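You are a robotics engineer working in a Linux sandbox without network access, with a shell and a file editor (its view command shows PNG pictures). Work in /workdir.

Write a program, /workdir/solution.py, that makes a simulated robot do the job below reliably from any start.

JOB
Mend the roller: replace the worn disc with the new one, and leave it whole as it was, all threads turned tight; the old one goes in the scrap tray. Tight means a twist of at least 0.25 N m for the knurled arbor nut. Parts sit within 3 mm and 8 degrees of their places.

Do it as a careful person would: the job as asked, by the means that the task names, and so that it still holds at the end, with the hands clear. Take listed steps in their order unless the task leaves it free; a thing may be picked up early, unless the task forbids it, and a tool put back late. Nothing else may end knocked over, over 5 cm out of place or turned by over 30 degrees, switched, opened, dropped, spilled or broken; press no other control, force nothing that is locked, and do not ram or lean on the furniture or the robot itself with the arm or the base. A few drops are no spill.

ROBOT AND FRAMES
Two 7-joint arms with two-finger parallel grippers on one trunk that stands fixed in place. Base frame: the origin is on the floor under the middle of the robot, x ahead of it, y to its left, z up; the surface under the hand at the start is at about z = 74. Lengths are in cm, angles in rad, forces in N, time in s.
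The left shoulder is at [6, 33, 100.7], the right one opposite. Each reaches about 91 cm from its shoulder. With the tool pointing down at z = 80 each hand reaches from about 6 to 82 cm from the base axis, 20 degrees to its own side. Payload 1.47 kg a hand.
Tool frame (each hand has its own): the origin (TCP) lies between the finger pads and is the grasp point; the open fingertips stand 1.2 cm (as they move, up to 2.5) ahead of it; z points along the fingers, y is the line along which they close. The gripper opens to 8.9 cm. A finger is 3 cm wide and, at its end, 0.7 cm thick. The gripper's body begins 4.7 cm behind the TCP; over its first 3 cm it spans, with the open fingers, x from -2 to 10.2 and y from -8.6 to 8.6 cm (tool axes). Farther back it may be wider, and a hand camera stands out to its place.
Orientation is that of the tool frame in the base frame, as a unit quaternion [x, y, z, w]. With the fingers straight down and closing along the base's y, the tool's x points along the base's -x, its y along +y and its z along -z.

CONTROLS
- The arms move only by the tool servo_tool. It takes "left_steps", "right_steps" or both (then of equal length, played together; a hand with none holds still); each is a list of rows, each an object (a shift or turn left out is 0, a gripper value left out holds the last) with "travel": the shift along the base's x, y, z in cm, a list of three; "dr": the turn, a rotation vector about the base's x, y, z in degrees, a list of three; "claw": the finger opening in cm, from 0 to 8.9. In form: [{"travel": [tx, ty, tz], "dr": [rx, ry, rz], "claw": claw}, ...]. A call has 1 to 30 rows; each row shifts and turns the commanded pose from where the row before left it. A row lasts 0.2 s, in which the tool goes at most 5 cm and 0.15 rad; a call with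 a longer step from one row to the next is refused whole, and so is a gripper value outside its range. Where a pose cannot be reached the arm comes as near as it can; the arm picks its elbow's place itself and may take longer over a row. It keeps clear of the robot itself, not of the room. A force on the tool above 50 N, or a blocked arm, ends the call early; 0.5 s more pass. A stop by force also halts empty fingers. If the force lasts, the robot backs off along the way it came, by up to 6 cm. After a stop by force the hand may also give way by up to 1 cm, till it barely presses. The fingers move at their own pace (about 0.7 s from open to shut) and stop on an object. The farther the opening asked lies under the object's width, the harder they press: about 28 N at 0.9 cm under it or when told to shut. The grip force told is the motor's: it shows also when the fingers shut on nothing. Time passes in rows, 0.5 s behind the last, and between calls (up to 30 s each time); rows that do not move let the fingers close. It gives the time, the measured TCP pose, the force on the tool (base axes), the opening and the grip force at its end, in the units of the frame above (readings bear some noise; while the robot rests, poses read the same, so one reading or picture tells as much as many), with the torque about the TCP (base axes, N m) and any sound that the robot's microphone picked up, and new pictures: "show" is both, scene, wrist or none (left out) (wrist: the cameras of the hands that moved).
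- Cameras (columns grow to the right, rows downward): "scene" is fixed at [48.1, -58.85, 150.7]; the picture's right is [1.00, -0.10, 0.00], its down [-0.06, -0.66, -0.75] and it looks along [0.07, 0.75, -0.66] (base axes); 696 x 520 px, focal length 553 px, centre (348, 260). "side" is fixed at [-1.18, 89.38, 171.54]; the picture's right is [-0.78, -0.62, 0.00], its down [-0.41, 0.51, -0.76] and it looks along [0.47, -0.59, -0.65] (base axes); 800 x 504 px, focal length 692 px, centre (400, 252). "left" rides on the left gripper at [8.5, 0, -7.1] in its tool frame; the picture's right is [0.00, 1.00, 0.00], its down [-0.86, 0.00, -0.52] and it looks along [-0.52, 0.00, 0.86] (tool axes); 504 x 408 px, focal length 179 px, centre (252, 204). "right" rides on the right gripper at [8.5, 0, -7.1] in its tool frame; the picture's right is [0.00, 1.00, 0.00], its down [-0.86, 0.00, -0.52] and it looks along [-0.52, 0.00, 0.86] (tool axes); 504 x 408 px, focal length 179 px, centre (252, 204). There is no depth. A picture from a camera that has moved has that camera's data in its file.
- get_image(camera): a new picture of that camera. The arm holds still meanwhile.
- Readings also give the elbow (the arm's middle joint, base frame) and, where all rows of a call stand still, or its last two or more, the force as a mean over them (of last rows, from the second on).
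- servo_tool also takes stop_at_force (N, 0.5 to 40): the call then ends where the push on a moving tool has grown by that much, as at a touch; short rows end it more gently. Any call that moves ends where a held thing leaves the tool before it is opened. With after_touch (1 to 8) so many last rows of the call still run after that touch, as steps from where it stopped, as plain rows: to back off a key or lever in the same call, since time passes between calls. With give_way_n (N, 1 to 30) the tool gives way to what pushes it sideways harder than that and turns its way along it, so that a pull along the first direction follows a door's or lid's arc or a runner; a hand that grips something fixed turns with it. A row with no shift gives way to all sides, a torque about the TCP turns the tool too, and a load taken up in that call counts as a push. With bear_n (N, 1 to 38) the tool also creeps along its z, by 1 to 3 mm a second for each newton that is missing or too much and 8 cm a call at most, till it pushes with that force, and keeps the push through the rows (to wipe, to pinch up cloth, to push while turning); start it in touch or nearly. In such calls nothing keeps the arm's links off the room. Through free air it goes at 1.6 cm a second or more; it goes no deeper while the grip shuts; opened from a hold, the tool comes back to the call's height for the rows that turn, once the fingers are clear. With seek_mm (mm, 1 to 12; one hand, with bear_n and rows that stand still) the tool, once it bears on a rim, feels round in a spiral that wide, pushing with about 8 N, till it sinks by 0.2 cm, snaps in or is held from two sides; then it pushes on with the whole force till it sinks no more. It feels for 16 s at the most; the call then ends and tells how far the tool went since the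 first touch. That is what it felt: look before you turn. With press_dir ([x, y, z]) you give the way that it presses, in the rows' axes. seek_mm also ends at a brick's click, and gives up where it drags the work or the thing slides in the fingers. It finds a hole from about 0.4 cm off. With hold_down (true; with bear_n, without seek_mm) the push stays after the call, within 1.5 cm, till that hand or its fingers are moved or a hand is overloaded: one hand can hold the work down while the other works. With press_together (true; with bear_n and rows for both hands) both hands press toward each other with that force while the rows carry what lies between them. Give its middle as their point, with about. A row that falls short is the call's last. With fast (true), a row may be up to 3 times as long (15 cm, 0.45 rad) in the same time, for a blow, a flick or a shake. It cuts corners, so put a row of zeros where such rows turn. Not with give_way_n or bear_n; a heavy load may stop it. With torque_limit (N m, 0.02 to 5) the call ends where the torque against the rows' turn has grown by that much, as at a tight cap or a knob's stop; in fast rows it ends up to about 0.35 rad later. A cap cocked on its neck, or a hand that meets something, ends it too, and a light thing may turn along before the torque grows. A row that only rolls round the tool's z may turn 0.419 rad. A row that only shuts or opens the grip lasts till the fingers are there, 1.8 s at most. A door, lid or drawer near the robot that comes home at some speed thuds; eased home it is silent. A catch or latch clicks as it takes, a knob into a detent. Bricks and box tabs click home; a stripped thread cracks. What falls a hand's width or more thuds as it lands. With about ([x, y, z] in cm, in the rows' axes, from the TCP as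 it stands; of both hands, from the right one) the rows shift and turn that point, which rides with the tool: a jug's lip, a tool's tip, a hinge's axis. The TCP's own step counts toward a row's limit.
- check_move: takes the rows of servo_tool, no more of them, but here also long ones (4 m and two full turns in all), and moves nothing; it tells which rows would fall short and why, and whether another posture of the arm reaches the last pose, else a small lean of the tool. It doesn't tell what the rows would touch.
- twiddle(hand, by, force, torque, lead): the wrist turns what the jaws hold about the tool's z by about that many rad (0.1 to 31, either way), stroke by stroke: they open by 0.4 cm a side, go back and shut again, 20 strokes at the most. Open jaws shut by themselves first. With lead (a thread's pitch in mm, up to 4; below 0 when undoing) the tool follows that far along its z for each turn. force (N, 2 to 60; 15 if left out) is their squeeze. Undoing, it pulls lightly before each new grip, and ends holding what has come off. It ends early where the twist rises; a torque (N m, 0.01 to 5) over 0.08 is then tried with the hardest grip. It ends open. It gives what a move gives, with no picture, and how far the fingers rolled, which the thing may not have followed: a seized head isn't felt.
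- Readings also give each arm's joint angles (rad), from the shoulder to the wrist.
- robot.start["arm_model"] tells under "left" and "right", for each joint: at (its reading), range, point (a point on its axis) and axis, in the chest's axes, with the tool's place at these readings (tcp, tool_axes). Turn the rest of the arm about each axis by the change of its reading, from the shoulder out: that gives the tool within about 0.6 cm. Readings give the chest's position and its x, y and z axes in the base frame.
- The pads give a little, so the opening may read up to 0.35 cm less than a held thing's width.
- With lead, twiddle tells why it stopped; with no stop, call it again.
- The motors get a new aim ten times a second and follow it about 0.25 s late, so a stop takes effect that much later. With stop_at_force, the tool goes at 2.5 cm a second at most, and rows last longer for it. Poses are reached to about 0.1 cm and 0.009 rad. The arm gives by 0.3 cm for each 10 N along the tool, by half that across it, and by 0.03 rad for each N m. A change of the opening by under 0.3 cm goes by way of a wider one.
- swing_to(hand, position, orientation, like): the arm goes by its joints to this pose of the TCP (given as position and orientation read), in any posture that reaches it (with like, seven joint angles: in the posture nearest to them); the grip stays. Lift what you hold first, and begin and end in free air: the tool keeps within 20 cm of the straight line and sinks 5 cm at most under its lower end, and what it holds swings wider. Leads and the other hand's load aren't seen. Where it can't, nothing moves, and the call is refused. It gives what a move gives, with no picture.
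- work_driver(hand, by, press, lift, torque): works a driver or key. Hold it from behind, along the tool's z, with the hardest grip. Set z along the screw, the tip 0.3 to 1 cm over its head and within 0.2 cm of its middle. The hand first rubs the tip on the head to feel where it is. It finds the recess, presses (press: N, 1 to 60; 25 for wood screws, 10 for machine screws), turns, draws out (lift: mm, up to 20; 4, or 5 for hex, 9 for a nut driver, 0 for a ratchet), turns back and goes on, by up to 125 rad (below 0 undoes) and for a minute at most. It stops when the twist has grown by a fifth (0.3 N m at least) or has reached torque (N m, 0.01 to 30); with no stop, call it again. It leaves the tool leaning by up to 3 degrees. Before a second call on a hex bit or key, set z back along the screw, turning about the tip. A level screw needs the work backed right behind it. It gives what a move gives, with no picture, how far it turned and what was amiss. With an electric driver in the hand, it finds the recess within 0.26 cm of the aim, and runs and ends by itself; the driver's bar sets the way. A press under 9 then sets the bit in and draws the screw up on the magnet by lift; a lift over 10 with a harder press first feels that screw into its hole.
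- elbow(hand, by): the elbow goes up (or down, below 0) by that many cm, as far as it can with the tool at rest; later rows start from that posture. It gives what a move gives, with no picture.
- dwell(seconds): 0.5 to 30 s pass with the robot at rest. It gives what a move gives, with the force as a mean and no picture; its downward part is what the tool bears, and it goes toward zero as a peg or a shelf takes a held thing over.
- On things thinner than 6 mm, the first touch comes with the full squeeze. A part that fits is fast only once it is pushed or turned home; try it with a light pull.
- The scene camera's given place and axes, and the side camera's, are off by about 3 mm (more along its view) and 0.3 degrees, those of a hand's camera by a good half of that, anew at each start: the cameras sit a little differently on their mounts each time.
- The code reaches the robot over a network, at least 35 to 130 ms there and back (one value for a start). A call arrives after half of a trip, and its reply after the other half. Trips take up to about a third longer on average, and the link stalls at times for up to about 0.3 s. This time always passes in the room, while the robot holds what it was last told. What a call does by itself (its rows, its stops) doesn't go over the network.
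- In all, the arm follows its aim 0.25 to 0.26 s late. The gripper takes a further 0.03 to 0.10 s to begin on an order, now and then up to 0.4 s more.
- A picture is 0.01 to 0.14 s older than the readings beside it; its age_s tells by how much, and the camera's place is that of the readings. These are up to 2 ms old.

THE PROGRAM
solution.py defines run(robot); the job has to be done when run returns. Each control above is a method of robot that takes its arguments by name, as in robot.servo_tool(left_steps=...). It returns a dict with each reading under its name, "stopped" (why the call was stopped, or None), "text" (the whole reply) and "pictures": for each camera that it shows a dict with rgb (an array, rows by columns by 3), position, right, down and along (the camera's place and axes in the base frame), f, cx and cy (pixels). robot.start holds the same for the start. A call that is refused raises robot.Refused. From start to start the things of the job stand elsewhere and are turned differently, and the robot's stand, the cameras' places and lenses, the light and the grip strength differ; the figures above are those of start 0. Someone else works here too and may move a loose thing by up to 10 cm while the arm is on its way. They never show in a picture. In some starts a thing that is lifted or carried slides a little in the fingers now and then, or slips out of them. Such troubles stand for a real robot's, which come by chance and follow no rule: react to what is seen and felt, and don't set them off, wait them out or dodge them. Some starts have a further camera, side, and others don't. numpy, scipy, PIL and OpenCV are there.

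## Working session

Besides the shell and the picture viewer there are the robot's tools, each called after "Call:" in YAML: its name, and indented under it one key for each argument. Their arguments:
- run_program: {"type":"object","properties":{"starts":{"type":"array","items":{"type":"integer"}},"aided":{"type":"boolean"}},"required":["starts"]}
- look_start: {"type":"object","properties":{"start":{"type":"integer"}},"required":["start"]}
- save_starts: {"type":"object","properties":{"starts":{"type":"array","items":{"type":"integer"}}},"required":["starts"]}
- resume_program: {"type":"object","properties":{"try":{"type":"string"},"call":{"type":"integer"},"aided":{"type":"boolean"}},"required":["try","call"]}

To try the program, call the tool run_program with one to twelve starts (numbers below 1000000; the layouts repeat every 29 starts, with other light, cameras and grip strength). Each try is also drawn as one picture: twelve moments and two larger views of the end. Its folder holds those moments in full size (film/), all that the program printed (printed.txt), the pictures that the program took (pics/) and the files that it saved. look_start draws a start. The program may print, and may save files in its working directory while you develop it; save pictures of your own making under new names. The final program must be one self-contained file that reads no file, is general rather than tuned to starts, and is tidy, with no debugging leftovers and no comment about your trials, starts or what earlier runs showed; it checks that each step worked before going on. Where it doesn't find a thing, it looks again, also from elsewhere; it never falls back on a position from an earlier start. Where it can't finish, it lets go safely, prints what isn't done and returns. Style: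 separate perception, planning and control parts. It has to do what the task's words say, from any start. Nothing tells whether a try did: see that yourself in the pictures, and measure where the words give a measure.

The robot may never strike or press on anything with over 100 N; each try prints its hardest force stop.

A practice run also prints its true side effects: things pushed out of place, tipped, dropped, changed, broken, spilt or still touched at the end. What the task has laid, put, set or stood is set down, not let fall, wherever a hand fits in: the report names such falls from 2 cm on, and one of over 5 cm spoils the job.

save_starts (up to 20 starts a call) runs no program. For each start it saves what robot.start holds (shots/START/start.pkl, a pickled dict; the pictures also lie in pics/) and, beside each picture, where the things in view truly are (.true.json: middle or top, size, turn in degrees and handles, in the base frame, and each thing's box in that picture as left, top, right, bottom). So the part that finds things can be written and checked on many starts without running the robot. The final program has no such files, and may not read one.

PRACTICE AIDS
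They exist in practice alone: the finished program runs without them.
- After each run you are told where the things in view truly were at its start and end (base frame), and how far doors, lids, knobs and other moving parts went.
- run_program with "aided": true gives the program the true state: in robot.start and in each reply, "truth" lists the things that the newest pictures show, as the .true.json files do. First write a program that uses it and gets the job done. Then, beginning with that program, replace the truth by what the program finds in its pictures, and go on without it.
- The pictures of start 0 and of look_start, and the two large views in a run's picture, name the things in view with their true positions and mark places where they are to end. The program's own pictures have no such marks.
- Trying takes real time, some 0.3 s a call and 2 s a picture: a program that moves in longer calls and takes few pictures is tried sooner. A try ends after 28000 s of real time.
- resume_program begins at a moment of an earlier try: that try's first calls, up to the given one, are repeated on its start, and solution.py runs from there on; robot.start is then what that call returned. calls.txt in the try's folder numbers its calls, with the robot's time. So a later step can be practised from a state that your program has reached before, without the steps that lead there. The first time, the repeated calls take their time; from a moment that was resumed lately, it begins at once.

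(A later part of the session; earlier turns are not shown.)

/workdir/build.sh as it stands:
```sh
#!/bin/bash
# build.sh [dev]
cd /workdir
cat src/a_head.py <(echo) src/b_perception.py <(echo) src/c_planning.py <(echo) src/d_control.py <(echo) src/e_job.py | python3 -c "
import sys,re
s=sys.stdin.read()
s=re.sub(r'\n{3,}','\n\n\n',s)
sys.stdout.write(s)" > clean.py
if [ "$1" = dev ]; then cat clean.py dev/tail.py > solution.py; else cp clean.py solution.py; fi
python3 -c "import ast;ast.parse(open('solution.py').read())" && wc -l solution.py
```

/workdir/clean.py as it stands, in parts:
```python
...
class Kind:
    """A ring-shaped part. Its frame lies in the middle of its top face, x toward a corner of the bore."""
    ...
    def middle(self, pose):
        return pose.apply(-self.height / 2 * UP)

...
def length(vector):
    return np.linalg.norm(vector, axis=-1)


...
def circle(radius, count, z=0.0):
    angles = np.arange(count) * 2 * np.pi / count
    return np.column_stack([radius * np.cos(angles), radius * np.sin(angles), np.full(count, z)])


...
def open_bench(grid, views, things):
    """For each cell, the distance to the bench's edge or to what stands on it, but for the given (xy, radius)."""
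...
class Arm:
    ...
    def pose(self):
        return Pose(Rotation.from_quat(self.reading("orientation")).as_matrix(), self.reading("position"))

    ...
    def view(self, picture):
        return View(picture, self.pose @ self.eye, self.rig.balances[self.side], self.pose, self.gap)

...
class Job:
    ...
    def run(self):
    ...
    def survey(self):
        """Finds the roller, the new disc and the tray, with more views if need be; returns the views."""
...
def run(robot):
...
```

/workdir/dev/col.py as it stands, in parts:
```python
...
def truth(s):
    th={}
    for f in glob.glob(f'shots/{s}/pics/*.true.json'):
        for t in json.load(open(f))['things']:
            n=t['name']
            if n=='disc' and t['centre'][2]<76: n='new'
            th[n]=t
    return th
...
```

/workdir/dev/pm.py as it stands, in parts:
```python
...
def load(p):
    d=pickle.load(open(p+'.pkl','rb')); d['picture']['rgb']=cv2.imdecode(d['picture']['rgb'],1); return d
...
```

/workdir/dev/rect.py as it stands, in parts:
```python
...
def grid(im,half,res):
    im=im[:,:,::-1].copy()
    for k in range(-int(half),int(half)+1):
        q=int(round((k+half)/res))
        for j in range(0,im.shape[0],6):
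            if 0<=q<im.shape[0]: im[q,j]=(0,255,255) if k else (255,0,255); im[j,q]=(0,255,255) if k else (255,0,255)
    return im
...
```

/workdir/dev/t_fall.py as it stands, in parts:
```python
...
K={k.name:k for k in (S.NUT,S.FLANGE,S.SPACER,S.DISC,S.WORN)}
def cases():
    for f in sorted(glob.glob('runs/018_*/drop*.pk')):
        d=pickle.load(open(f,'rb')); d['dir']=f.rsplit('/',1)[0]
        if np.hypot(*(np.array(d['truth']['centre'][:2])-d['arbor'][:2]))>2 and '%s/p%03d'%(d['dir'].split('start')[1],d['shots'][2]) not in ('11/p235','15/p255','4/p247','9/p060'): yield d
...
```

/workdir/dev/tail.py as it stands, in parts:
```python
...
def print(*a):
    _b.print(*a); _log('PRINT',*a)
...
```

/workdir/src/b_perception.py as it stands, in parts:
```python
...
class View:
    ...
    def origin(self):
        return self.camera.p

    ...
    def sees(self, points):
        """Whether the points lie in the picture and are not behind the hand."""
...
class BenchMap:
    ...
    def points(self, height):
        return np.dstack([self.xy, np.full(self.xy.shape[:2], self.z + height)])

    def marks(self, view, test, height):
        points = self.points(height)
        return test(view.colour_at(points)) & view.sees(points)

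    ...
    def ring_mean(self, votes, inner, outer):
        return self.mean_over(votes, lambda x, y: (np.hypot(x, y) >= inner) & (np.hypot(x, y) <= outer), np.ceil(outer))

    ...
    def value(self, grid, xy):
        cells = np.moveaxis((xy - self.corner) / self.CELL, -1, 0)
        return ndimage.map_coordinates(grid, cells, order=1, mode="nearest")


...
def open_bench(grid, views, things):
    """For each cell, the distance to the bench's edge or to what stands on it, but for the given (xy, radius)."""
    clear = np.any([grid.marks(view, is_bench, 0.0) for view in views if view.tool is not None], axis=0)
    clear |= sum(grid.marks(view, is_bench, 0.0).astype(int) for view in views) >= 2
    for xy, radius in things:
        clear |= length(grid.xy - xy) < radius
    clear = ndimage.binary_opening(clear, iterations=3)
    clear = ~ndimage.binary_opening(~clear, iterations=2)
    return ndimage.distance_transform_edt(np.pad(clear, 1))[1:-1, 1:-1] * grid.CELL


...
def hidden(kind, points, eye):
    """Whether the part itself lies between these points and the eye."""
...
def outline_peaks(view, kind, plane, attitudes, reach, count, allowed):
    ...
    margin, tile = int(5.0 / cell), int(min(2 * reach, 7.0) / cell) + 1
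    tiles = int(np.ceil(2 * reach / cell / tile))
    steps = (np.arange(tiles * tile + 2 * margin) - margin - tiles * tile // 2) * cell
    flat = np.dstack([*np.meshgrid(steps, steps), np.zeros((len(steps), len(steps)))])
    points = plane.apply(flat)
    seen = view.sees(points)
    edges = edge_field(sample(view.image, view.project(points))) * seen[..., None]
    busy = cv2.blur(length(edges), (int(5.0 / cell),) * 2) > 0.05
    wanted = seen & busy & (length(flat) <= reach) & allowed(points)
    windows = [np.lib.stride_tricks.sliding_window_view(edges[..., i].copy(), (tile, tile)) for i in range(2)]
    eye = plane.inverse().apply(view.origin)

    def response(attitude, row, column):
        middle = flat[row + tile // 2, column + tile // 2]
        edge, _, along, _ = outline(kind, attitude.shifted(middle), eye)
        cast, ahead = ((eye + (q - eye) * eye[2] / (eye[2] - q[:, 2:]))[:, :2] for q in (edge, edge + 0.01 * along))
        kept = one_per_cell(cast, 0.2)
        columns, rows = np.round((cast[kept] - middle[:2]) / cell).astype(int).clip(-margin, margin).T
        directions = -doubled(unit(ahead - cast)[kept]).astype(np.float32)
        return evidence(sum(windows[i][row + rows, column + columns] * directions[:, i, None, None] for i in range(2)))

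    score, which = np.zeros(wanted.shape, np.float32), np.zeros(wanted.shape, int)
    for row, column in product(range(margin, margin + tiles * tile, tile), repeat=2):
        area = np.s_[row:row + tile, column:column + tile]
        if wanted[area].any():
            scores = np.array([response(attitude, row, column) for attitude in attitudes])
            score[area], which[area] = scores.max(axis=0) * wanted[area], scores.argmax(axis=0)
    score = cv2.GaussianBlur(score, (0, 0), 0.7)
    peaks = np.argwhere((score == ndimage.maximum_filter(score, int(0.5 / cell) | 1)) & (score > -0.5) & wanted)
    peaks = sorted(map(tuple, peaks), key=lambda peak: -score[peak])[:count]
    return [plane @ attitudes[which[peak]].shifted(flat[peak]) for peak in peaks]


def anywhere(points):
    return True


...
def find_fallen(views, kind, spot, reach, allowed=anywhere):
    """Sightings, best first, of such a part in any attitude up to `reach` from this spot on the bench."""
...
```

```bash
cd /workdir && cat exp/drops.py && cat dev/pm.py dev/t_show.py && sed -n 1,25p dev/t_reg.py && python3 - <<'E'
import glob,pickle,numpy as np
for f in sorted(glob.glob('runs/018_*/drop*.pk')):
    d=pickle.load(open(f,'rb')); t=d['truth']; c=np.array(t['centre'])
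    if c[2]>76.6 or np.hypot(*(c[:2]-d['arbor'][:2]))<9.5: print(f[5:],d['kind'],(c-d['arbor']*[1,1,0]).round(1),t['tilt'])
print(d.keys())
E
```

```text
def dirn(a): return np.array([np.cos(a), np.sin(a), 0.0])
_TN={'nut':'knurled arbor nut','flange':'roller flange'}
def truth_of(job, part, known):
    name=_TN.get(part.kind.name,part.kind.name)
    for cam in (None,'scene','left','right'):
        if cam: job.rig.picture(cam)
        o=[t for t in _S['truth'] if t['name']==name and not (length(np.array(t['centre'][:2])-job.layout.arbor[:2])<0.5 and t['centre'][2]<part.seat-part.kind.height-0.1)
           and all(length(np.array(t['centre'])-k)>0.8 for k in known)]
        if o: return min(o,key=lambda t:length(np.array(t['centre'][:2])-part.pose.p[:2]))
def _exp(robot):
    job = Job(robot); views = job.persist(job.survey); job.persist(job.measure_arbor, views); lay = job.layout
    rng=np.random.default_rng(int(abs(lay.arbor[0]*1000)))
    A=job.worker; top=lay.arbor[2]; spare=lay.parts[0]; spare.seat=76.0
    order=[]
    for kind in (NUT, FLANGE, DISC, SPACER, WORN):
        order.append(Part(kind, Pose.level([*lay.arbor[:2], top]), ON_ARBOR, seat=top)); top-=kind.height
    for part in order+[spare]:
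        if part is not spare: lay.parts.append(part)
        for k in range(3):
            try:
                if part.where==ON_ARBOR: job.persist(job.take_off, part)
                else:
                    if not lay.reaches(A.side,part.pose.p): break
                    t=part.pose.p.copy()
                    hand=lay.bench_hand(A.side,[*t[:2],grip_height(part.kind,t[2])],2*part.kind.radius+2,part)
                    if lay.clearance(hand,2*part.kind.radius+2,part)<0.3: break
                    job.travel(A,hand,2*part.kind.radius+2); A.take(part,part.pose)
                known=[q.pose.p-[0,0,q.kind.height/2] for q in lay.parts if q is not part and q.kind is part.kind]
                spot=lay.free_spot([A.side],part); way=spot-lay.arbor[:2]; D=length(way)
                d=rng.uniform(2.5,D) if rng.random()<0.5 else D
                z=lay.travel_height if d<D else rng.uniform(84,lay.travel_height)
                xy=lay.arbor[:2]+way*d/D
                job.travel(A, hand_pose([*xy,z],bearing(A.side,xy)))
                tilt=0.0
                if d>8 and rng.random()<0.7:
                    tilt=rng.uniform(0.1,0.8); A.move(Pose(spin(tilt*dirn(rng.uniform(0,6.28)))@A.pose.R,A.pose.p))
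                A.let_go(LOST); A.set_fingers(8.9)
                A.move(hand_pose([*xy,lay.travel_height],bearing(A.side,xy)+1.5)); A.rig.do('dwell',seconds=2.0); A.look(); first=_S['n']
                t=truth_of(job,part,known)
                if t is None or t['centre'][2]<70: _log('   ## gone',part.kind.name,t); break
                c=np.array(t['centre']); part.pose=Pose.level([*c[:2],t['foot_top_z'][1]]); part.where=ON_BENCH; shots=[first]
                side=A.side if lay.reaches(A.side,c) else lay.nearest_side(c); B=job.arms[side]
                for off in (1.8,0.0,-1.8):
                    h=bearing(side,c)+off
                    for zz in (8,12,16,lay.travel_height-lay.bench):
                        hand=hand_pose([*(c-2.5*dirn(h))[:2],min(max(lay.bench+zz,part.pose.p[2]+4),lay.travel_height)],h)
                        if lay.clearance(hand,8.9,None)>1.0: break
                    job.rise(B); job.travel(B,hand.at_height(lay.travel_height),8.9); B.move(within_reach(side,hand)); B.look(); shots.append(_S['n'])
                _log('   ##',part.kind.name,'d %.1f z %.0f tilt %.0f'%(d,z,np.degrees(tilt)),'-> from arbor %.1f moved %.1f'%(length(c[:2]-lay.arbor[:2]),length(c[:2]-xy)),t['centre'],'tilt',t['tilt'],shots)
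                _pk.dump(dict(kind=part.kind.name,truth=t,shots=shots,arbor=lay.arbor,tray=(lay.tray.R,lay.tray.p),seat=part.seat,drop=xy,others=[(q.kind.name,q.pose.p) for q in lay.parts if q is not part]),open('drop%03d.pk'%first,'wb'))
                flat=t['tilt']<3 or (t['tilt']>177 and part.kind.extent<4)
                if not flat or c[2]>75.6: break
            except (Mishap,Failure) as e:
                _log('   ## mishap',part.kind.name,e); A.load=None; A.set_fingers(8.9); break
        if part.where==ON_ARBOR or (length(part.pose.p[:2]-lay.arbor[:2])<6 and part.pose.p[2]>82): break
    job.leave()
def run(robot):
    _S['truth']=robot.start.get('truth')
    try: _exp(_Proxy(robot))
    except Exception: _log(_tb.format_exc())
"""pm.py out.png zoom cols  run/pNNN[:x,y,z,half] ...  -- montage of saved pictures, optional crop round a world point"""
import sys,pickle,cv2,numpy as np
def load(p):
    d=pickle.load(open(p+'.pkl','rb')); d['picture']['rgb']=cv2.imdecode(d['picture']['rgb'],1); return d
if __name__=='__main__':
    out,size,cols=sys.argv[1],int(sys.argv[2]),int(sys.argv[3]); tiles=[]
    for a in sys.argv[4:]:
        p,_,c=a.partition(':'); d=load(p); pic=d['picture']; im=pic['rgb'][:,:,::-1].copy()
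        if c:
            x,y,z,h=map(float,c.split(',')); v=np.array([x,y,z])-pic['position']
            dep=v@pic['along']; u=pic['cx']+pic['f']*(v@pic['right'])/dep; w=pic['cy']+pic['f']*(v@pic['down'])/dep; r=pic['f']*h/dep
            s=size/(2*r); M=np.array([[s,0,-s*(u-r)],[0,s,-s*(w-r)]]); im=cv2.warpAffine(im,M,(size,size),flags=cv2.INTER_CUBIC)
        else:
            s=size/im.shape[1]; im=cv2.resize(im,None,fx=s,fy=s,interpolation=cv2.INTER_CUBIC); im=np.pad(im,((0,size-im.shape[0]),(0,0),(0,0)))
        cv2.putText(im,p.split('_')[-1],(3,14),0,0.45,(0,255,255),1); tiles.append(im)
    while len(tiles)%cols: tiles.append(tiles[0]*0)
    cv2.imwrite(out,np.vstack([np.hstack(tiles[i:i+cols]) for i in range(0,len(tiles),cols)]))
import sys; sys.path[:0]=['.','dev']
from t_fall import *
import cv2
def tile(v,k,pose,c,size=230):
    px=v.project(np.array(c)); r=v.picture['f']*(4.2 if k.extent<4 else 6.5)/((np.array(c)-v.origin)@v.camera.R[:,2]); s=size/(2*r)
    im=cv2.warpAffine(np.ascontiguousarray(v.picture['rgb'][:,:,::-1]),np.array([[s,0,-s*(px[0]-r)],[0,s,-s*(px[1]-r)]]),(size,size),flags=cv2.INTER_CUBIC)
    im=np.clip(im*1.5,0,255).astype(np.uint8)
    if pose is not None:
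        m,p,g=S.edge_matches(v,k,pose)
        for q,mm in zip((p-(px-r))*s,m): cv2.circle(im,tuple(int(round(x)) for x in q),1,(0,255,0) if mm>0.3 else (0,0,255),-1)
    return im
if __name__=='__main__':
    tiles=[]
    for d in cases():
        nm='%s/p%03d'%(d['dir'].split('start')[1],d['shots'][2])
        if nm in sys.argv[1:]:
            k=K[d['kind']]; t=d['truth']; vs=[view(S,load('%s/p%03d'%(d['dir'],n))) for n in d['shots'][1:]]
            f=S.find_fallen(vs,k,np.array([*t['centre'][:2],74.0])+[0.5,-0.4,0],3.0)
            print(nm,t['centre'],[v.tool.p.round(1).tolist() for v in vs],[(np.round(k.middle(s.pose),2).tolist(),round(np.degrees(s.pose.tilt)),round(s.support,2)) for s in f[:3]])
            for v in vs: tiles.append(tile(v,k,f[0].pose if f else None,t['centre'])); cv2.putText(tiles[-1],nm,(3,14),0,0.45,(0,255,255),1)
    while len(tiles)%6: tiles.append(tiles[0]*0)
    cv2.imwrite('pics/show.png',np.vstack([np.hstack(tiles[i:i+6]) for i in range(0,len(tiles),6)]))
"""regression: old vs new find_part on saved pictures with truth"""
import sys,glob,time,importlib.util,numpy as np
sys.path[:0]=['.','dev','old']
from pm import load
import clean as N, clean1 as O
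NM={'knurled arbor nut':'NUT','roller flange':'FLANGE','spacer':'SPACER','disc':'DISC','worn disc':'WORN'}
def view(S,d):
    T=S.Pose(*d['tool']); return S.View(d['picture'],T@S.Pose(*d['eye']),d['balance'],T,d['gap'])
if __name__=='__main__':
    rng=np.random.default_rng(0); res={}; tm={'O':0,'N':0}
    for f in sorted(glob.glob('runs/015_*/p*.pkl'))[::int(sys.argv[1])]:
        if int(f[-7:-4])<30: continue
        d=load(f[:-4])
        if 'tool' not in d: continue
        tcp=d['tool'][1]
        ts=[t for t in d['truth'] if t['name'] in NM and t['tilt']<2 and np.hypot(*(np.array(t['centre'][:2])-tcp[:2]))<1.5 and t['centre'][2]<tcp[2]]
        if not ts: continue
        t=max(ts,key=lambda t:t['centre'][2]); top=np.array([*t['centre'][:2],t['foot_top_z'][1]])
        if tcp[2]-top[2]>9: continue
        off=np.append(rng.uniform(-.5,.5,2),0); held=d['load'] is not None
        for nm,S in (('O',O),('N',N)):
            k=getattr(S,NM[t['name']]); t0=time.time()
            s=S.find_part(view(S,d),k,S.Pose.level(top+off),1.5 if held else 2.5,coloured=not held,**(dict(height_sd=.4,tilt_sd=.1) if held else {})); tm[nm]+=time.time()-t0
            e=[np.nan]*6 if s is None else [*(d['tool'][0].T@(s.pose.p-top)),np.degrees(S.wrap(s.pose.turn-np.radians(t['yaw']+90),S.SIXTH)) if k.hexagonal else 0,np.degrees(np.arccos(min(abs(s.pose.R[2,2]),1))),s.support]
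            res.setdefault((k.name,held,nm),[]).append(e)
018_start0/drop270.pk spacer [-6.7  2.4 76. ] 90
018_start0/drop384.pk disc [ 0.1 -0.  79.3] 0
018_start11/drop390.pk disc [ 0.1 -0.  79.3] 0
018_start4/drop156.pk disc [-10.4  -3.3  76.8] 21
018_start9/drop330.pk worn disc [-13.8   7.9  76.8] 8
dict_keys(['kind', 'truth', 'shots', 'arbor', 'tray', 'seat', 'drop', 'others'])
```

```bash
cd /workdir && python3 - <<'E'
import glob,pickle,numpy as np,subprocess
a=[]
for f in sorted(glob.glob('runs/018_*/drop*.pk'))[::12]:
    d=pickle.load(open(f,'rb')); a.append(f.rsplit('/',1)[0]+'/p%03d'%d['shots'][0]); print(a[-1],d['kind'],d['truth']['centre'],d['truth']['tilt'])
subprocess.run(['python3','dev/pm.py','pics/m.png','504','3']+a[:9])
E
python3 -c "
import json;print([t['name'] for t in json.load(open('/workdir/shots/0/pics/000_scene.true.json'))['things']])" 2>/dev/null || ls shots/0/pics
```

```text
runs/018_start0/p051 nut [44.4, 21.8, 75.0] 180
runs/018_start10/p054 nut [53.6, 46.4, 75.0] 0
runs/018_start10/p403 disc [48.3, 34.8, 75.9] 9
runs/018_start11/p390 disc [51.5, 13.0, 79.3] 0
runs/018_start15/p349 worn disc [46.5, 8.9, 76.3] 15
runs/018_start2/p328 worn disc [47.9, 12.2, 76.0] 11
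runs/018_start3/p293 worn disc [31.9, -29.0, 75.9] 10
runs/018_start5/p104 flange [47.8, 2.6, 74.5] 0
runs/018_start8/p160 disc [51.0, -28.4, 75.7] 7
runs/018_start9/p269 spacer [42.8, -10.9, 74.5] 180
['disc', 'disc', 'disc', 'disc', 'roller flange', 'knurled arbor nut', 'worn disc', 'scrap', 'scrap tray']
```

View /workdir/pics/m.png

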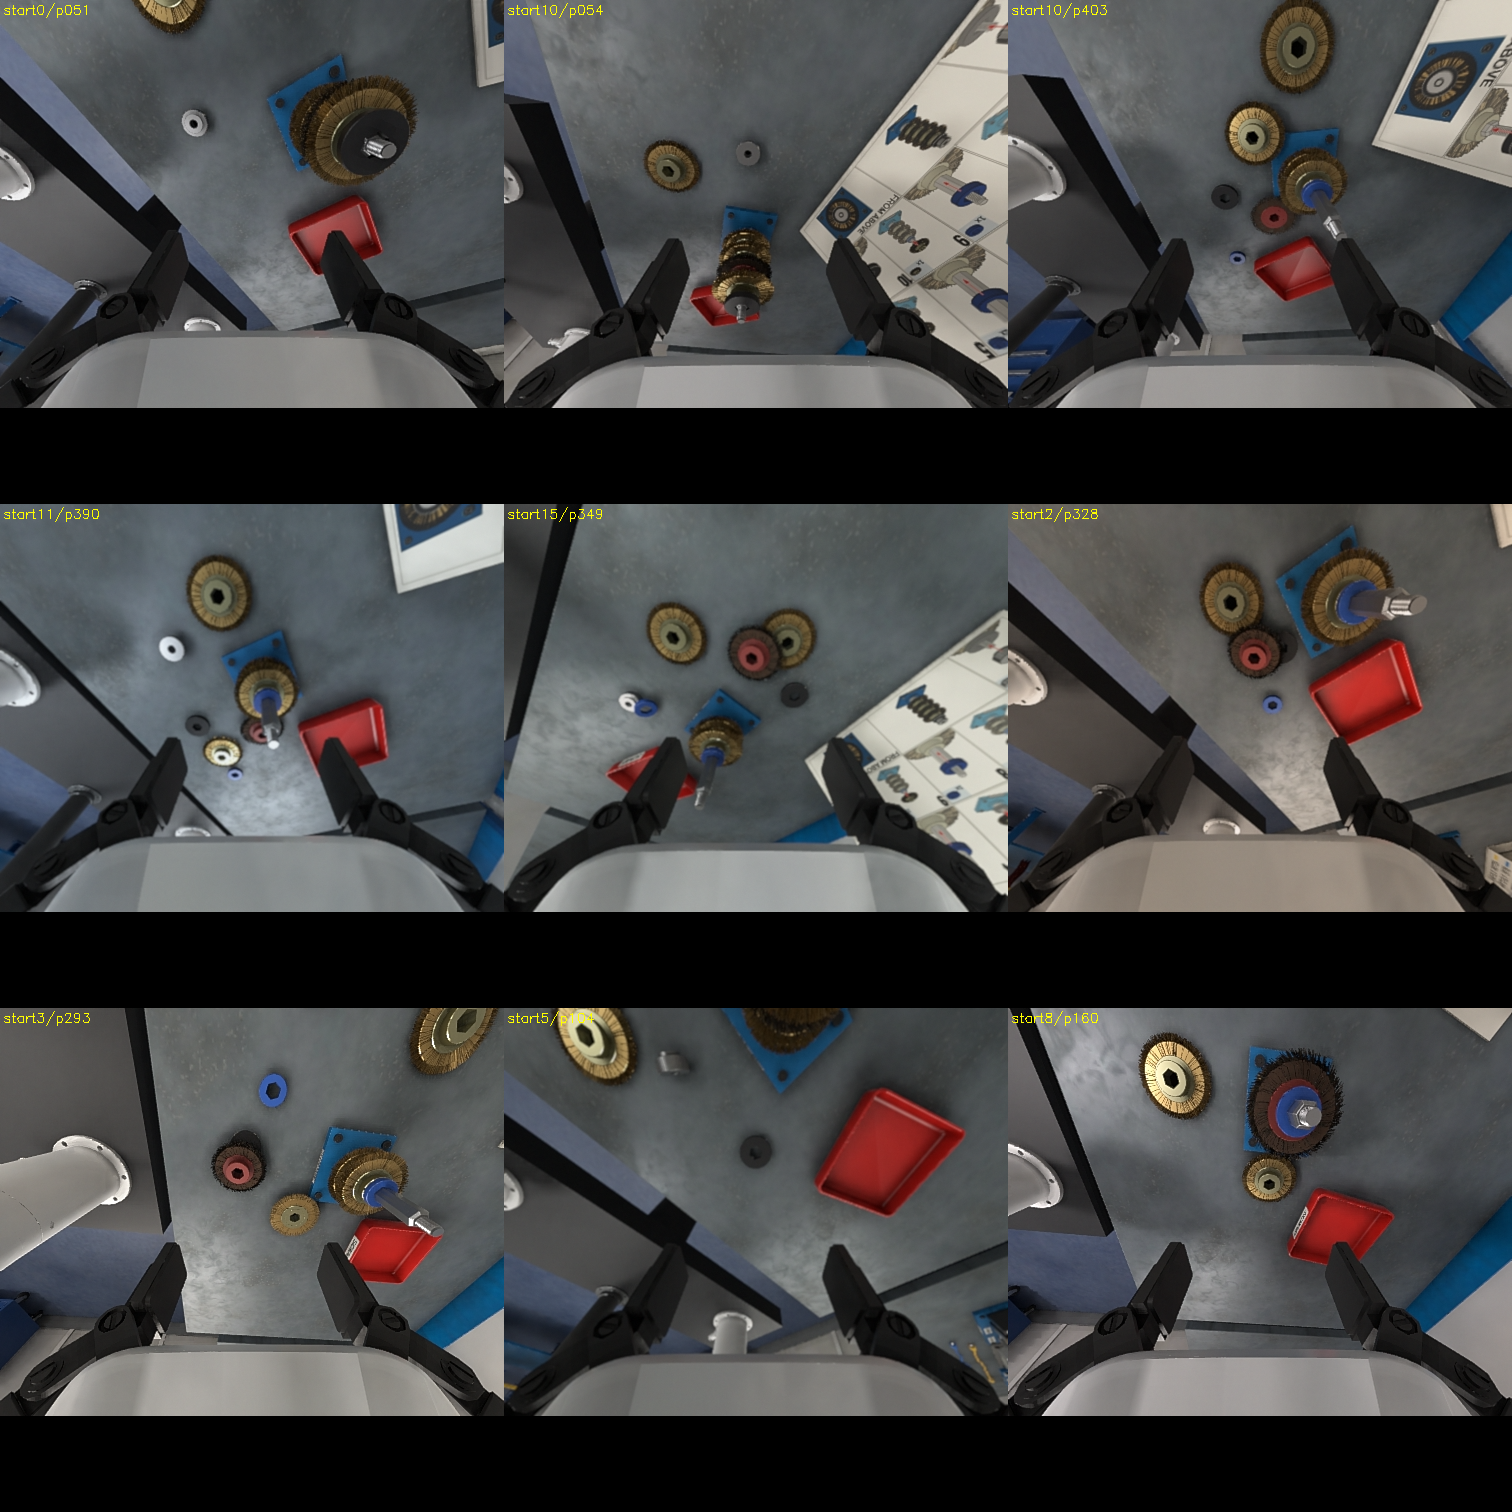

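```bash
cd /workdir && cat > dev/t_open.py <<'E'
import sys,glob,pickle,numpy as np,cv2
sys.path[:0]=['.','dev']
from pm import load
from t_reg import view
import clean as S
from col import truth
class R:
    class Refused(Exception): pass
def layout(run):
    s=int(run.split('start')[1]); r=R(); r.start=pickle.load(open(f'shots/{s}/start.pkl','rb')); th=truth(s)
    j=S.Job(r); views=j.survey(); L=j.layout; L.arbor=np.array([*th['worn disc']['centre'][:2],93.]); sp=L.parts[0]
    fs=sorted(glob.glob(run+'/p0*.pkl'))[:5]
    around=[view(S,load(f[:-4])) for f in fs]
    return j,L,views,around
if __name__=='__main__':
    ims=[]
    for run in sorted(glob.glob('runs/015_*'))+sorted(glob.glob('runs/014_*')):
        j,L,views,around=layout(run); sp=L.parts[0]
        L.open_map=S.open_bench(L.grid,views+around,[(L.arbor[:2],10.5),(sp.pose.p[:2],7),(L.tray.p[:2],14)])
        im=cv2.applyColorMap(np.clip(L.open_map*10+60*(L.open_map>0),0,220).astype(np.uint8),cv2.COLORMAP_BONE)
        P=lambda xy:tuple(map(int,((np.array(xy[:2])-L.grid.corner)*2)[::-1]))
        cv2.circle(im,P(L.arbor),12,(0,255,0)); cv2.circle(im,P(L.tray.p),16,(0,0,255))
        for y in (33,-33): cv2.circle(im,P([6,y]),140,(0,200,200))
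        im=im[::-1,::-1].copy(); cv2.putText(im,run[14:]+' %d'%len(views),(3,14),0,.5,(0,0,255)); ims.append(np.pad(im,((2,2),(2,2),(0,0)),constant_values=255))
    cv2.imwrite('pics/m.png',np.vstack([np.hstack(ims[i:i+4]) for i in range(0,16,4)]))
E
export OMP_NUM_THREADS=1 OPENBLAS_NUM_THREADS=1; python3 dev/t_open.py
```

```text
(no output)
```

View /workdir/pics/m.png

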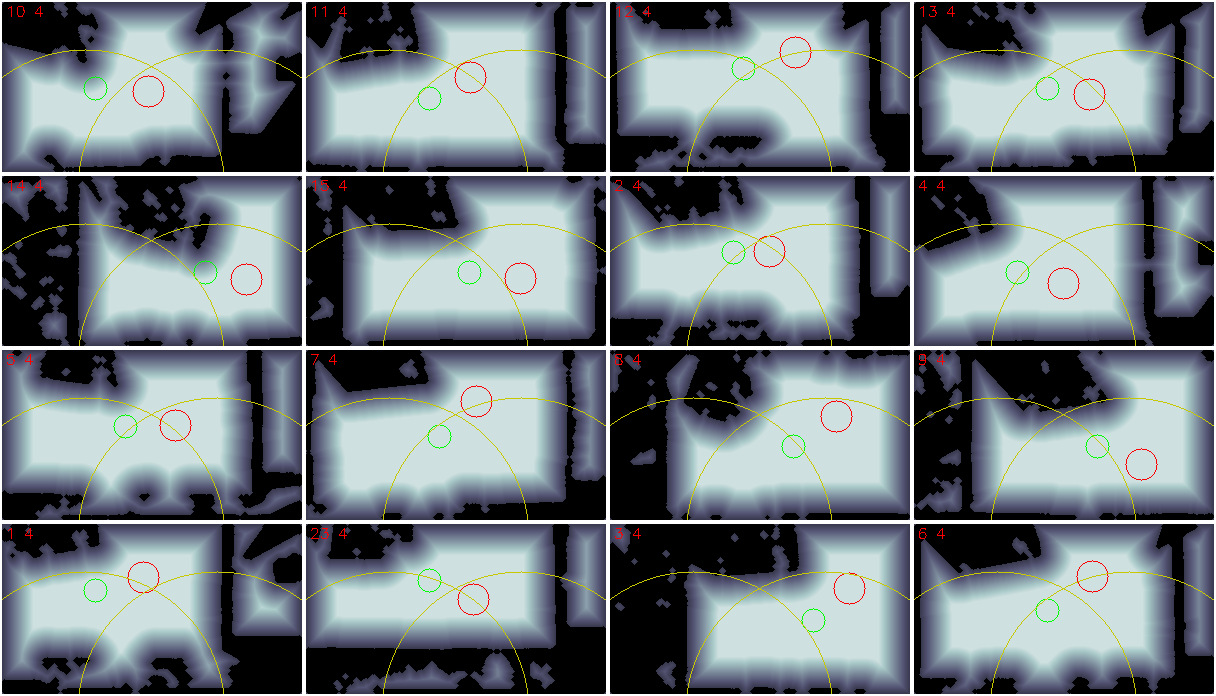

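```bash
cd /workdir && cp -r src old/src2 && python3 - <<'E'
import re
p='src/b_perception.py'; s=open(p).read()
s=s.replace('''    """For each cell, the distance to the bench's edge or to what stands on it, but for the given (xy, radius)."""
''','''    """For each cell, the distance to the bench's edge or to what stands on it, but for the given (xy, radius)."""
''')
s=s.replace('''    clear = ~ndimage.binary_opening(~clear, iterations=2)
    return ndimage.distance_transform_edt(np.pad(clear, 1))[1:-1, 1:-1] * grid.CELL''','''    patches, _ = ndimage.label(~ndimage.binary_opening(~clear, iterations=2))
    largest = np.bincount(patches[patches > 0]).argmax()
    return ndimage.distance_transform_edt(np.pad(patches == largest, 1))[1:-1, 1:-1] * grid.CELL''')
s=s.replace("wanted = seen & busy & (length(flat) <= reach) & allowed(points)","""wanted = seen & busy & (length(flat) <= reach)
    wanted[wanted] = allowed(points[wanted], view.origin)""")
s=s.replace("def anywhere(points):","def anywhere(points, eye):")
s=s.replace('''    peaks = np.argwhere((score == ndimage.maximum_filter(score, int(0.5 / cell) | 1)) & (score > -0.5) & wanted)
''','''    spacing = int((0.5 if reach < 4 else 2.5) / cell) | 1
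    peaks = np.argwhere((score == ndimage.maximum_filter(score, spacing)) & (score > -1.0) & wanted)
''')
s=s.replace("score, which = np.zeros(wanted.shape, np.float32), np.zeros(wanted.shape, int)","score, which = np.full(wanted.shape, -3.0, np.float32), np.zeros(wanted.shape, int)")
s=s.replace("score[area], which[area] = scores.max(axis=0) * wanted[area], scores.argmax(axis=0)","score[area], which[area] = np.where(wanted[area], scores.max(axis=0), -3.0), scores.argmax(axis=0)")
open(p,'w').write(s)
E
./build.sh
cat > dev/t_far.py <<'E'
import sys; sys.path[:0]=['.','dev']
from t_fall import *
from t_open import layout
from functools import lru_cache
@lru_cache(None)
def lay(run):
    j,L,views,around=layout(run); sp=L.parts[0]
    L.open_map=S.open_bench(L.grid,views+around,[(L.arbor[:2],10.5),(sp.pose.p[:2],7),(L.tray.p[:2],14)]); return L
def far(d):
    S.cv2.setNumThreads(1)
    k=K[d['kind']]; t=d['truth']; v=view(S,load('%s/p%03d'%(d['dir'],d['shots'][0]))); c=np.array(t['centre']); L=lay(d['dir'])
    name='%s/p%03d %s tilt %d ra %.0f dist %.0f'%(d['dir'][5:],d['shots'][0],k.name,t['tilt'],S.length(c[:2]-d['arbor'][:2]),S.length(c-v.origin))
    oth=np.array([p[:2] for n,p in d['others'] if S.length(p[:2]-d['arbor'][:2])>1]+[d['arbor'][:2]])
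    top=max(d['seat']-k.height,84.6); stack=S.Kind('stack',((4.5,top-74),),0)
    def allowed(P,eye):
        o=np.array([*d['arbor'][:2],top])
        return (S.length(P[...,None,:2]-oth).min(-1)>2.5)&(L.grid.value(L.open_map,P[:,:2])>0.5)&~S.hidden(stack,P-o,eye-o)
    t0=time.time(); f=S.find_fallen([v],k,np.array([*v.origin[:2],74.0]),35.0,allowed)
    good=[s for s in f if S.length(k.middle(s.pose)[:2]-c[:2])<2.0 and s.support>-5]; bad=[s for s in f if S.length(k.middle(s.pose)[:2]-c[:2])>=2.0]
    g=good[0].support if good else -9; b=bad[0].support if bad else -9
    return k.name,g,b,bool(v.sees(c[None])[0] and allowed(c[None],v.origin)[0]),name+' good %.2f bad %.2f at %s  %.0fs'%(g,b,bad and (k.middle(bad[0].pose)-d['arbor']*[1,1,0]).round(0).tolist(),time.time()-t0)
if __name__=='__main__':
    with Pool(2) as p: r=p.map(far,list(cases()))
    for k,g,b,seen,txt in r:
        if g<1.0 or b>g-0.5: print('' if seen else 'UNSEEN',txt)
    for k in K:
        s=np.array([x[1:3] for x in r if x[0]==k and x[1]>-5]); print(k,len(s),'good',np.percentile(s[:,0],[0,10,50,100]).round(2),'bad',np.percentile(s[:,1],[50,90,100]).round(2))
E
export OMP_NUM_THREADS=1 OPENBLAS_NUM_THREADS=1; time python3 dev/t_far.py
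```

```text
1508 solution.py
 018_start0/p270 spacer tilt 90 ra 7 dist 32 good 1.45 bad 1.03 at [-5.0, -1.0, 76.0]  5s
 018_start10/p054 nut tilt 0 ra 19 dist 32 good 2.88 bad 3.20 at [18.0, 10.0, 75.0]  10s
 018_start10/p082 nut tilt 0 ra 17 dist 32 good 3.01 bad 3.09 at [17.0, 10.0, 75.0]  12s
 018_start10/p313 spacer tilt 90 ra 10 dist 30 good 1.65 bad 1.49 at [-5.0, 3.0, 76.0]  4s
UNSEEN 018_start10/p376 worn disc tilt 180 ra 11 dist 31 good -9.00 bad 2.54 at [5.0, -21.0, 79.0]  9s
UNSEEN 018_start11/p308 worn disc tilt 7 ra 12 dist 32 good -9.00 bad 1.34 at [6.0, -11.0, 79.0]  11s
UNSEEN 018_start15/p349 worn disc tilt 15 ra 17 dist 31 good -9.00 bad 1.03 at [-7.0, 19.0, 79.0]  12s
 018_start2/p076 nut tilt 0 ra 21 dist 37 good 4.86 bad 5.05 at [24.0, 2.0, 75.0]  14s
 018_start3/p042 nut tilt 90 ra 26 dist 30 good -9.00 bad 1.51 at [-33.0, 12.0, 76.0]  12s
 018_start5/p072 nut tilt 90 ra 15 dist 32 good -9.00 bad 0.49 at [7.0, -18.0, 76.0]  12s
 018_start5/p142 disc tilt 0 ra 34 dist 48 good -9.00 bad 1.98 at [-23.0, -22.0, 79.0]  11s
UNSEEN 018_start8/p043 nut tilt 90 ra 50 dist 39 good -9.00 bad 3.51 at [14.0, 24.0, 74.0]  16s
 018_start8/p128 flange tilt 0 ra 17 dist 32 good 3.05 bad 3.01 at [10.0, 23.0, 77.0]  9s
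UNSEEN 018_start9/p206 disc tilt 0 ra 19 dist 32 good -9.00 bad 5.77 at [-19.0, 6.0, 75.0]  14s
nut 14 good [2.88 3.19 4.04 7.04] bad [2.21 3.21 5.05]
flange 22 good [2.81 3.04 3.5  4.81] bad [1.94 3.01 3.48]
spacer 20 good [1.45 1.72 4.22 5.18] bad [1.02 1.54 2.02]
disc 28 good [1.89 3.32 4.26 5.01] bad [-0.27  1.26  2.06]
worn disc 13 good [3.97 5.31 5.81 6.46] bad [1.1  2.85 3.63]
real	8m23.239s
user	15m20.712s
sys	0m3.471s
```

```bash
cd /workdir && python3 - <<'E'
import glob,pickle,numpy as np,subprocess
a=[]
for n in '10/054 10/376 11/308 15/349 2/076 3/042 5/072 5/142 8/043 8/128 9/206 0/270'.split():
    s,k=n.split('/'); d=pickle.load(open(f'runs/018_start{s}/drop{k}.pk','rb')); c=d['truth']['centre']
    a.append(f'runs/018_start{s}/p{k}'+(':%f,%f,%f,14'%tuple(c) if n not in ('10/054','2/076','8/128','8/043') else '')); print(n,d['kind'],c,[(q,p.round(0).tolist()) for q,p in d['others'] if np.hypot(*(p[:2]-c[:2]))<6])
subprocess.run(['python3','dev/pm.py','pics/m.png','380','4']+a)
E
```

```text
10/054 nut [53.6, 46.4, 75.0] []
10/376 worn disc [50.7, 18.8, 75.1] [('spacer', [49.0, 20.0, 78.0])]
11/308 worn disc [46.7, 2.0, 75.7] [('spacer', [46.0, 3.0, 97.0])]
15/349 worn disc [46.5, 8.9, 76.3] [('disc', [47.0, 8.0, 76.0])]
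2/076 nut [40.3, 15.9, 75.0] []
3/042 nut [39.3, -4.2, 75.9] []
5/072 nut [47.4, 18.5, 75.9] []
5/142 disc [36.6, -10.9, 75.1] []
8/043 nut [23.4, 24.5, 75.9] []
8/128 flange [42.7, -2.5, 74.5] []
9/206 disc [42.3, -0.7, 75.1] [('disc', [42.0, -2.0, 76.0])]
0/270 spacer [54.7, 15.4, 76.0] []
```

View /workdir/pics/m.png

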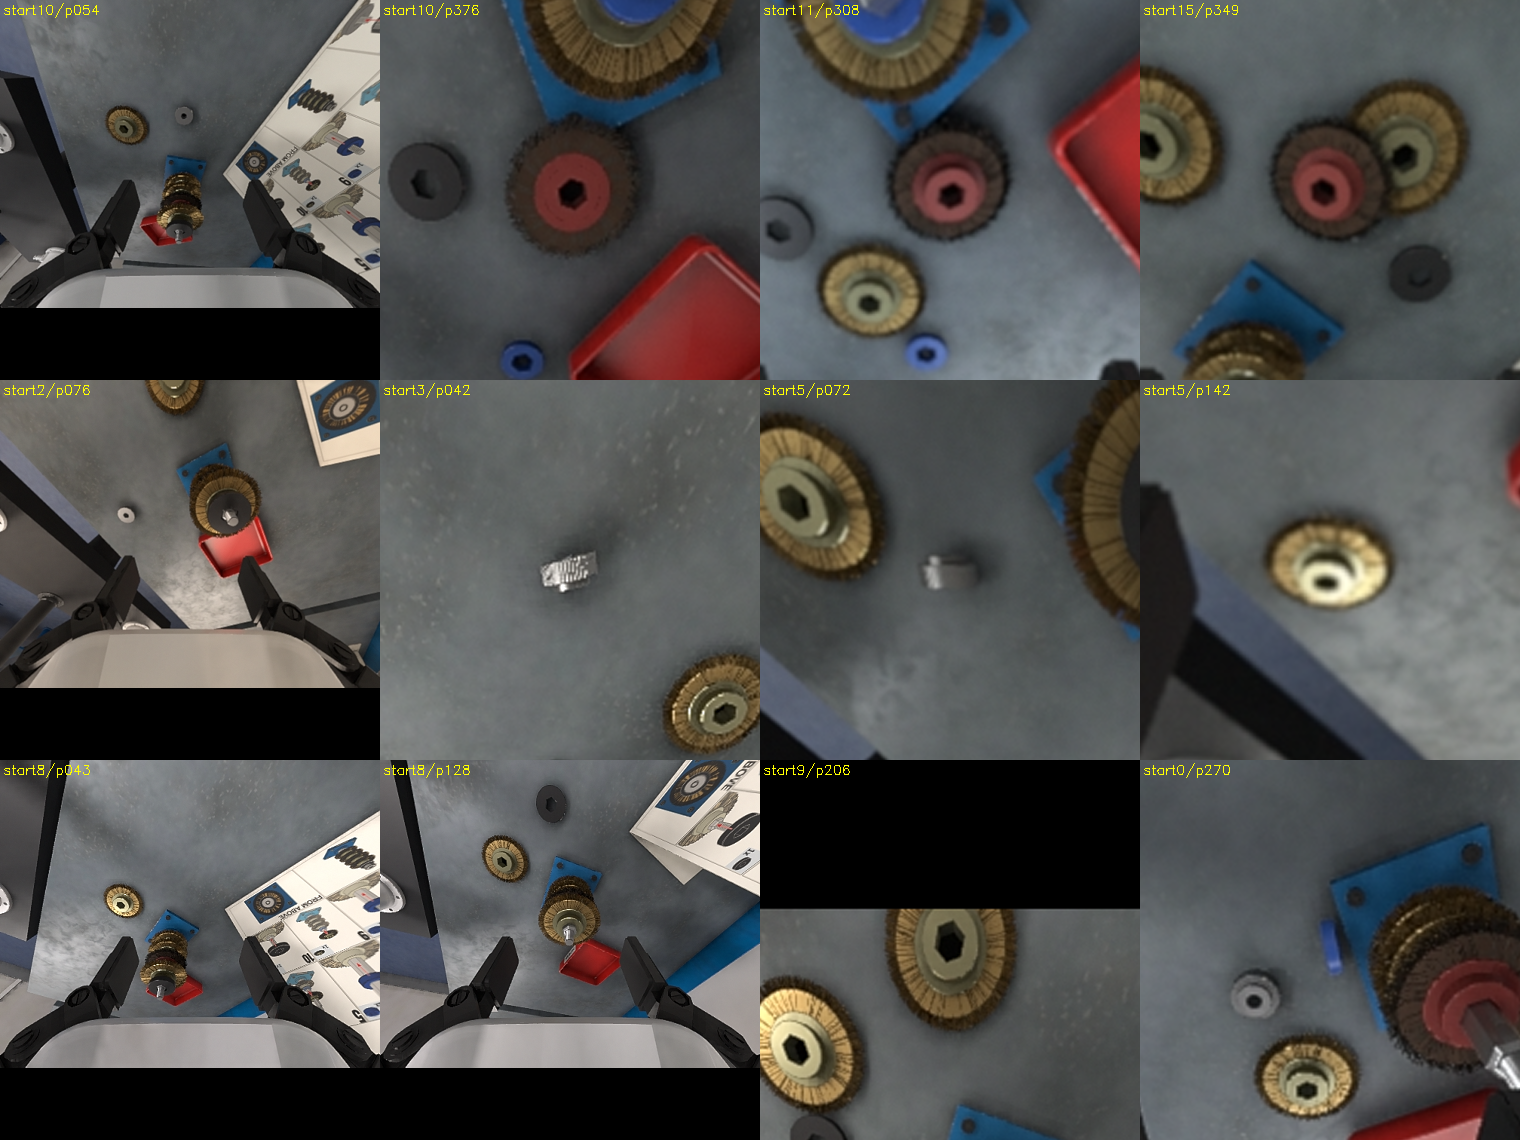

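```bash
cd /workdir && python3 - <<'E'
p='src/b_perception.py'; s=open(p).read()
s=s.replace("wanted[wanted] = allowed(points[wanted], view.origin)","wanted[wanted] = allowed(points[wanted][:, :2])")
s=s.replace("def anywhere(points, eye):","def anywhere(places):")
open(p,'w').write(s)
E
./build.sh
cat > dev/t_far.py <<'E'
import sys; sys.path[:0]=['.','dev']
from t_fall import *
from t_open import layout
from functools import lru_cache
@lru_cache(None)
def lay(run):
    j,L,views,around=layout(run); sp=L.parts[0]
    L.open_map=S.open_bench(L.grid,views+around,[(L.arbor[:2],10.5),(sp.pose.p[:2],7),(L.tray.p[:2],14)]); return L
def far(d):
    S.cv2.setNumThreads(1)
    k=K[d['kind']]; t=d['truth']; v=view(S,load('%s/p%03d'%(d['dir'],d['shots'][0]))); c=np.array(t['centre']); L=lay(d['dir']); G=L.grid
    name='%s/p%03d %s tilt %d ra %.0f dist %.0f'%(d['dir'][5:],d['shots'][0],k.name,t['tilt'],S.length(c[:2]-d['arbor'][:2]),S.length(c-v.origin))
    oth=[q['centre'][:2] for q in load('%s/p%03d'%(d['dir'],d['shots'][0]))['truth'] if 'centre' in q and S.length(np.array(q['centre'])-c)>0.5 and (k.name in('nut','flange') or q['name']==t['name']) and 'scrap' not in q['name']]
    oth=np.array(oth+[d['arbor'][:2]])
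    base=(S.length(G.xy[...,None,:]-oth).min(-1)>2.5)&(L.open_map>0.5)&(S.length(G.xy-d['arbor'][:2])>5)
    share=G.ring_mean(G.marks(v,S.is_bench,0.0).astype(np.float32),k.extent+1,k.extent+2.5)
    nook=(S.length(G.xy-d['arbor'][:2])<10.5)|(S.length(G.xy-d['tray'][1][:2])<11)
    out=[]; t0=time.time(); lone=share>0.8
    for m in (lone,((share>0.3)|nook)&~lone):
        m=(m&base).astype(np.float32)
        f=S.find_fallen([v],k,np.array([*v.origin[:2],74.0]),35.0,lambda P:G.value(m,P)>0.5)
        good=[s for s in f if S.length(k.middle(s.pose)[:2]-c[:2])<2.0 and s.support>-5]; bad=[s for s in f if S.length(k.middle(s.pose)[:2]-c[:2])>=2.0]
        g=good[0].support if good else -9; b=bad[0].support if bad else -9; out+=[g,b]
        name+=' | good %.2f bad %.2f at %s'%(g,b,bad and (k.middle(bad[0].pose)-d['arbor']*[1,1,0]).round(0).tolist())
    return k.name,out,bool(v.sees(c[None])[0]),name+' share %.2f %.0fs'%(G.value(share,c[None,:2])[0],time.time()-t0)
if __name__=='__main__':
    with Pool(2) as p: r=p.map(far,list(cases()))
    pickle.dump(r,open('/tmp/far.pk','wb'))
    for k,(g1,b1,g2,b2),seen,txt in r:
        if max(g1,g2)<2.0 or max(b1,b2)>max(g1,g2)-0.5: print('' if seen else 'UNSEEN',txt)
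    for k in K:
        s=np.array([x[1] for x in r if x[0]==k]); print(k,len(s),'bad lone',np.percentile(s[:,1],[50,90,100]).round(2),'bad nook',np.percentile(s[:,3],[50,90,100]).round(2))
E
export OMP_NUM_THREADS=1 OPENBLAS_NUM_THREADS=1; time python3 dev/t_far.py
```

```text
1508 solution.py
Still running in the background as job /tmp/bash_jobs.1000/68b76c045a84 (pid 3777).
```

```bash
cat /tmp/bash_jobs.1000/68b76c045a84/stdout /tmp/bash_jobs.1000/68b76c045a84/stderr
```

```text
1508 solution.py
 018_start0/p270 spacer tilt 90 ra 7 dist 32 | good -9.00 bad 0.83 at [-32.0, 18.0, 76.0] | good 1.45 bad 1.17 at [-5.0, -4.0, 76.0] share 0.59 8s
 018_start10/p054 nut tilt 0 ra 19 dist 32 | good 2.88 bad 0.95 at [18.0, 36.0, 76.0] | good -9.00 bad 3.05 at [17.0, 10.0, 75.0] share 1.00 19s
 018_start10/p082 nut tilt 0 ra 17 dist 32 | good 3.01 bad 1.06 at [13.0, 17.0, 76.0] | good -9.00 bad 3.17 at [17.0, 10.0, 75.0] share 1.00 18s
 018_start10/p313 spacer tilt 90 ra 10 dist 30 | good 1.65 bad -0.41 at [-31.0, -22.0, 76.0] | good -9.00 bad 1.49 at [-5.0, 3.0, 76.0] share 0.86 6s
 018_start15/p183 flange tilt 180 ra 16 dist 37 | good 2.81 bad 2.93 at [19.0, 41.0, 76.0] | good -9.00 bad 2.07 at [19.0, 42.0, 77.0] share 1.00 10s
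 018_start2/p076 nut tilt 0 ra 21 dist 37 | good 4.86 bad 0.51 at [18.0, 1.0, 76.0] | good -9.00 bad 4.87 at [24.0, 2.0, 75.0] share 0.99 21s
 018_start3/p042 nut tilt 90 ra 26 dist 30 | good 0.92 bad 1.55 at [-33.0, 18.0, 76.0] | good -9.00 bad 1.51 at [-33.0, 12.0, 76.0] share 1.00 10s
 018_start5/p072 nut tilt 90 ra 15 dist 32 | good 0.00 bad 0.49 at [-13.0, 11.0, 76.0] | good -9.00 bad 0.49 at [7.0, -18.0, 76.0] share 1.00 10s
 018_start5/p142 disc tilt 0 ra 34 dist 48 | good 1.77 bad 0.38 at [-19.0, -19.0, 78.0] | good -9.00 bad 1.98 at [-23.0, -22.0, 79.0] share 0.96 8s
 018_start5/p169 disc tilt 180 ra 18 dist 34 | good 1.89 bad -9.00 at [-11.0, 6.0, 79.0] | good -9.00 bad 0.85 at [-15.0, 13.0, 79.0] share 0.96 8s
UNSEEN 018_start8/p043 nut tilt 90 ra 50 dist 39 | good -9.00 bad 1.50 at [12.0, 44.0, 76.0] | good -9.00 bad 3.89 at [14.0, 24.0, 75.0] share -0.00 11s
 018_start8/p128 flange tilt 0 ra 17 dist 32 | good 3.05 bad 1.19 at [15.0, 12.0, 77.0] | good -9.00 bad 3.01 at [10.0, 23.0, 77.0] share 1.00 5s
nut 17 bad lone [1.06 2.07 2.67] bad nook [1.98 3.49 4.87]
flange 22 bad lone [1.55 2.13 2.93] bad nook [1.93 3.01 3.48]
spacer 20 bad lone [-0.34  0.81  1.1 ] bad nook [1.11 1.4  1.59]
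disc 30 bad lone [-9.    0.43  1.44] bad nook [0.66 1.59 1.98]
worn disc 16 bad lone [-9. -9. -9.] bad nook [1.15 2.83 3.63]

real	9m49.195s
user	18m33.236s
sys	0m5.335s
```

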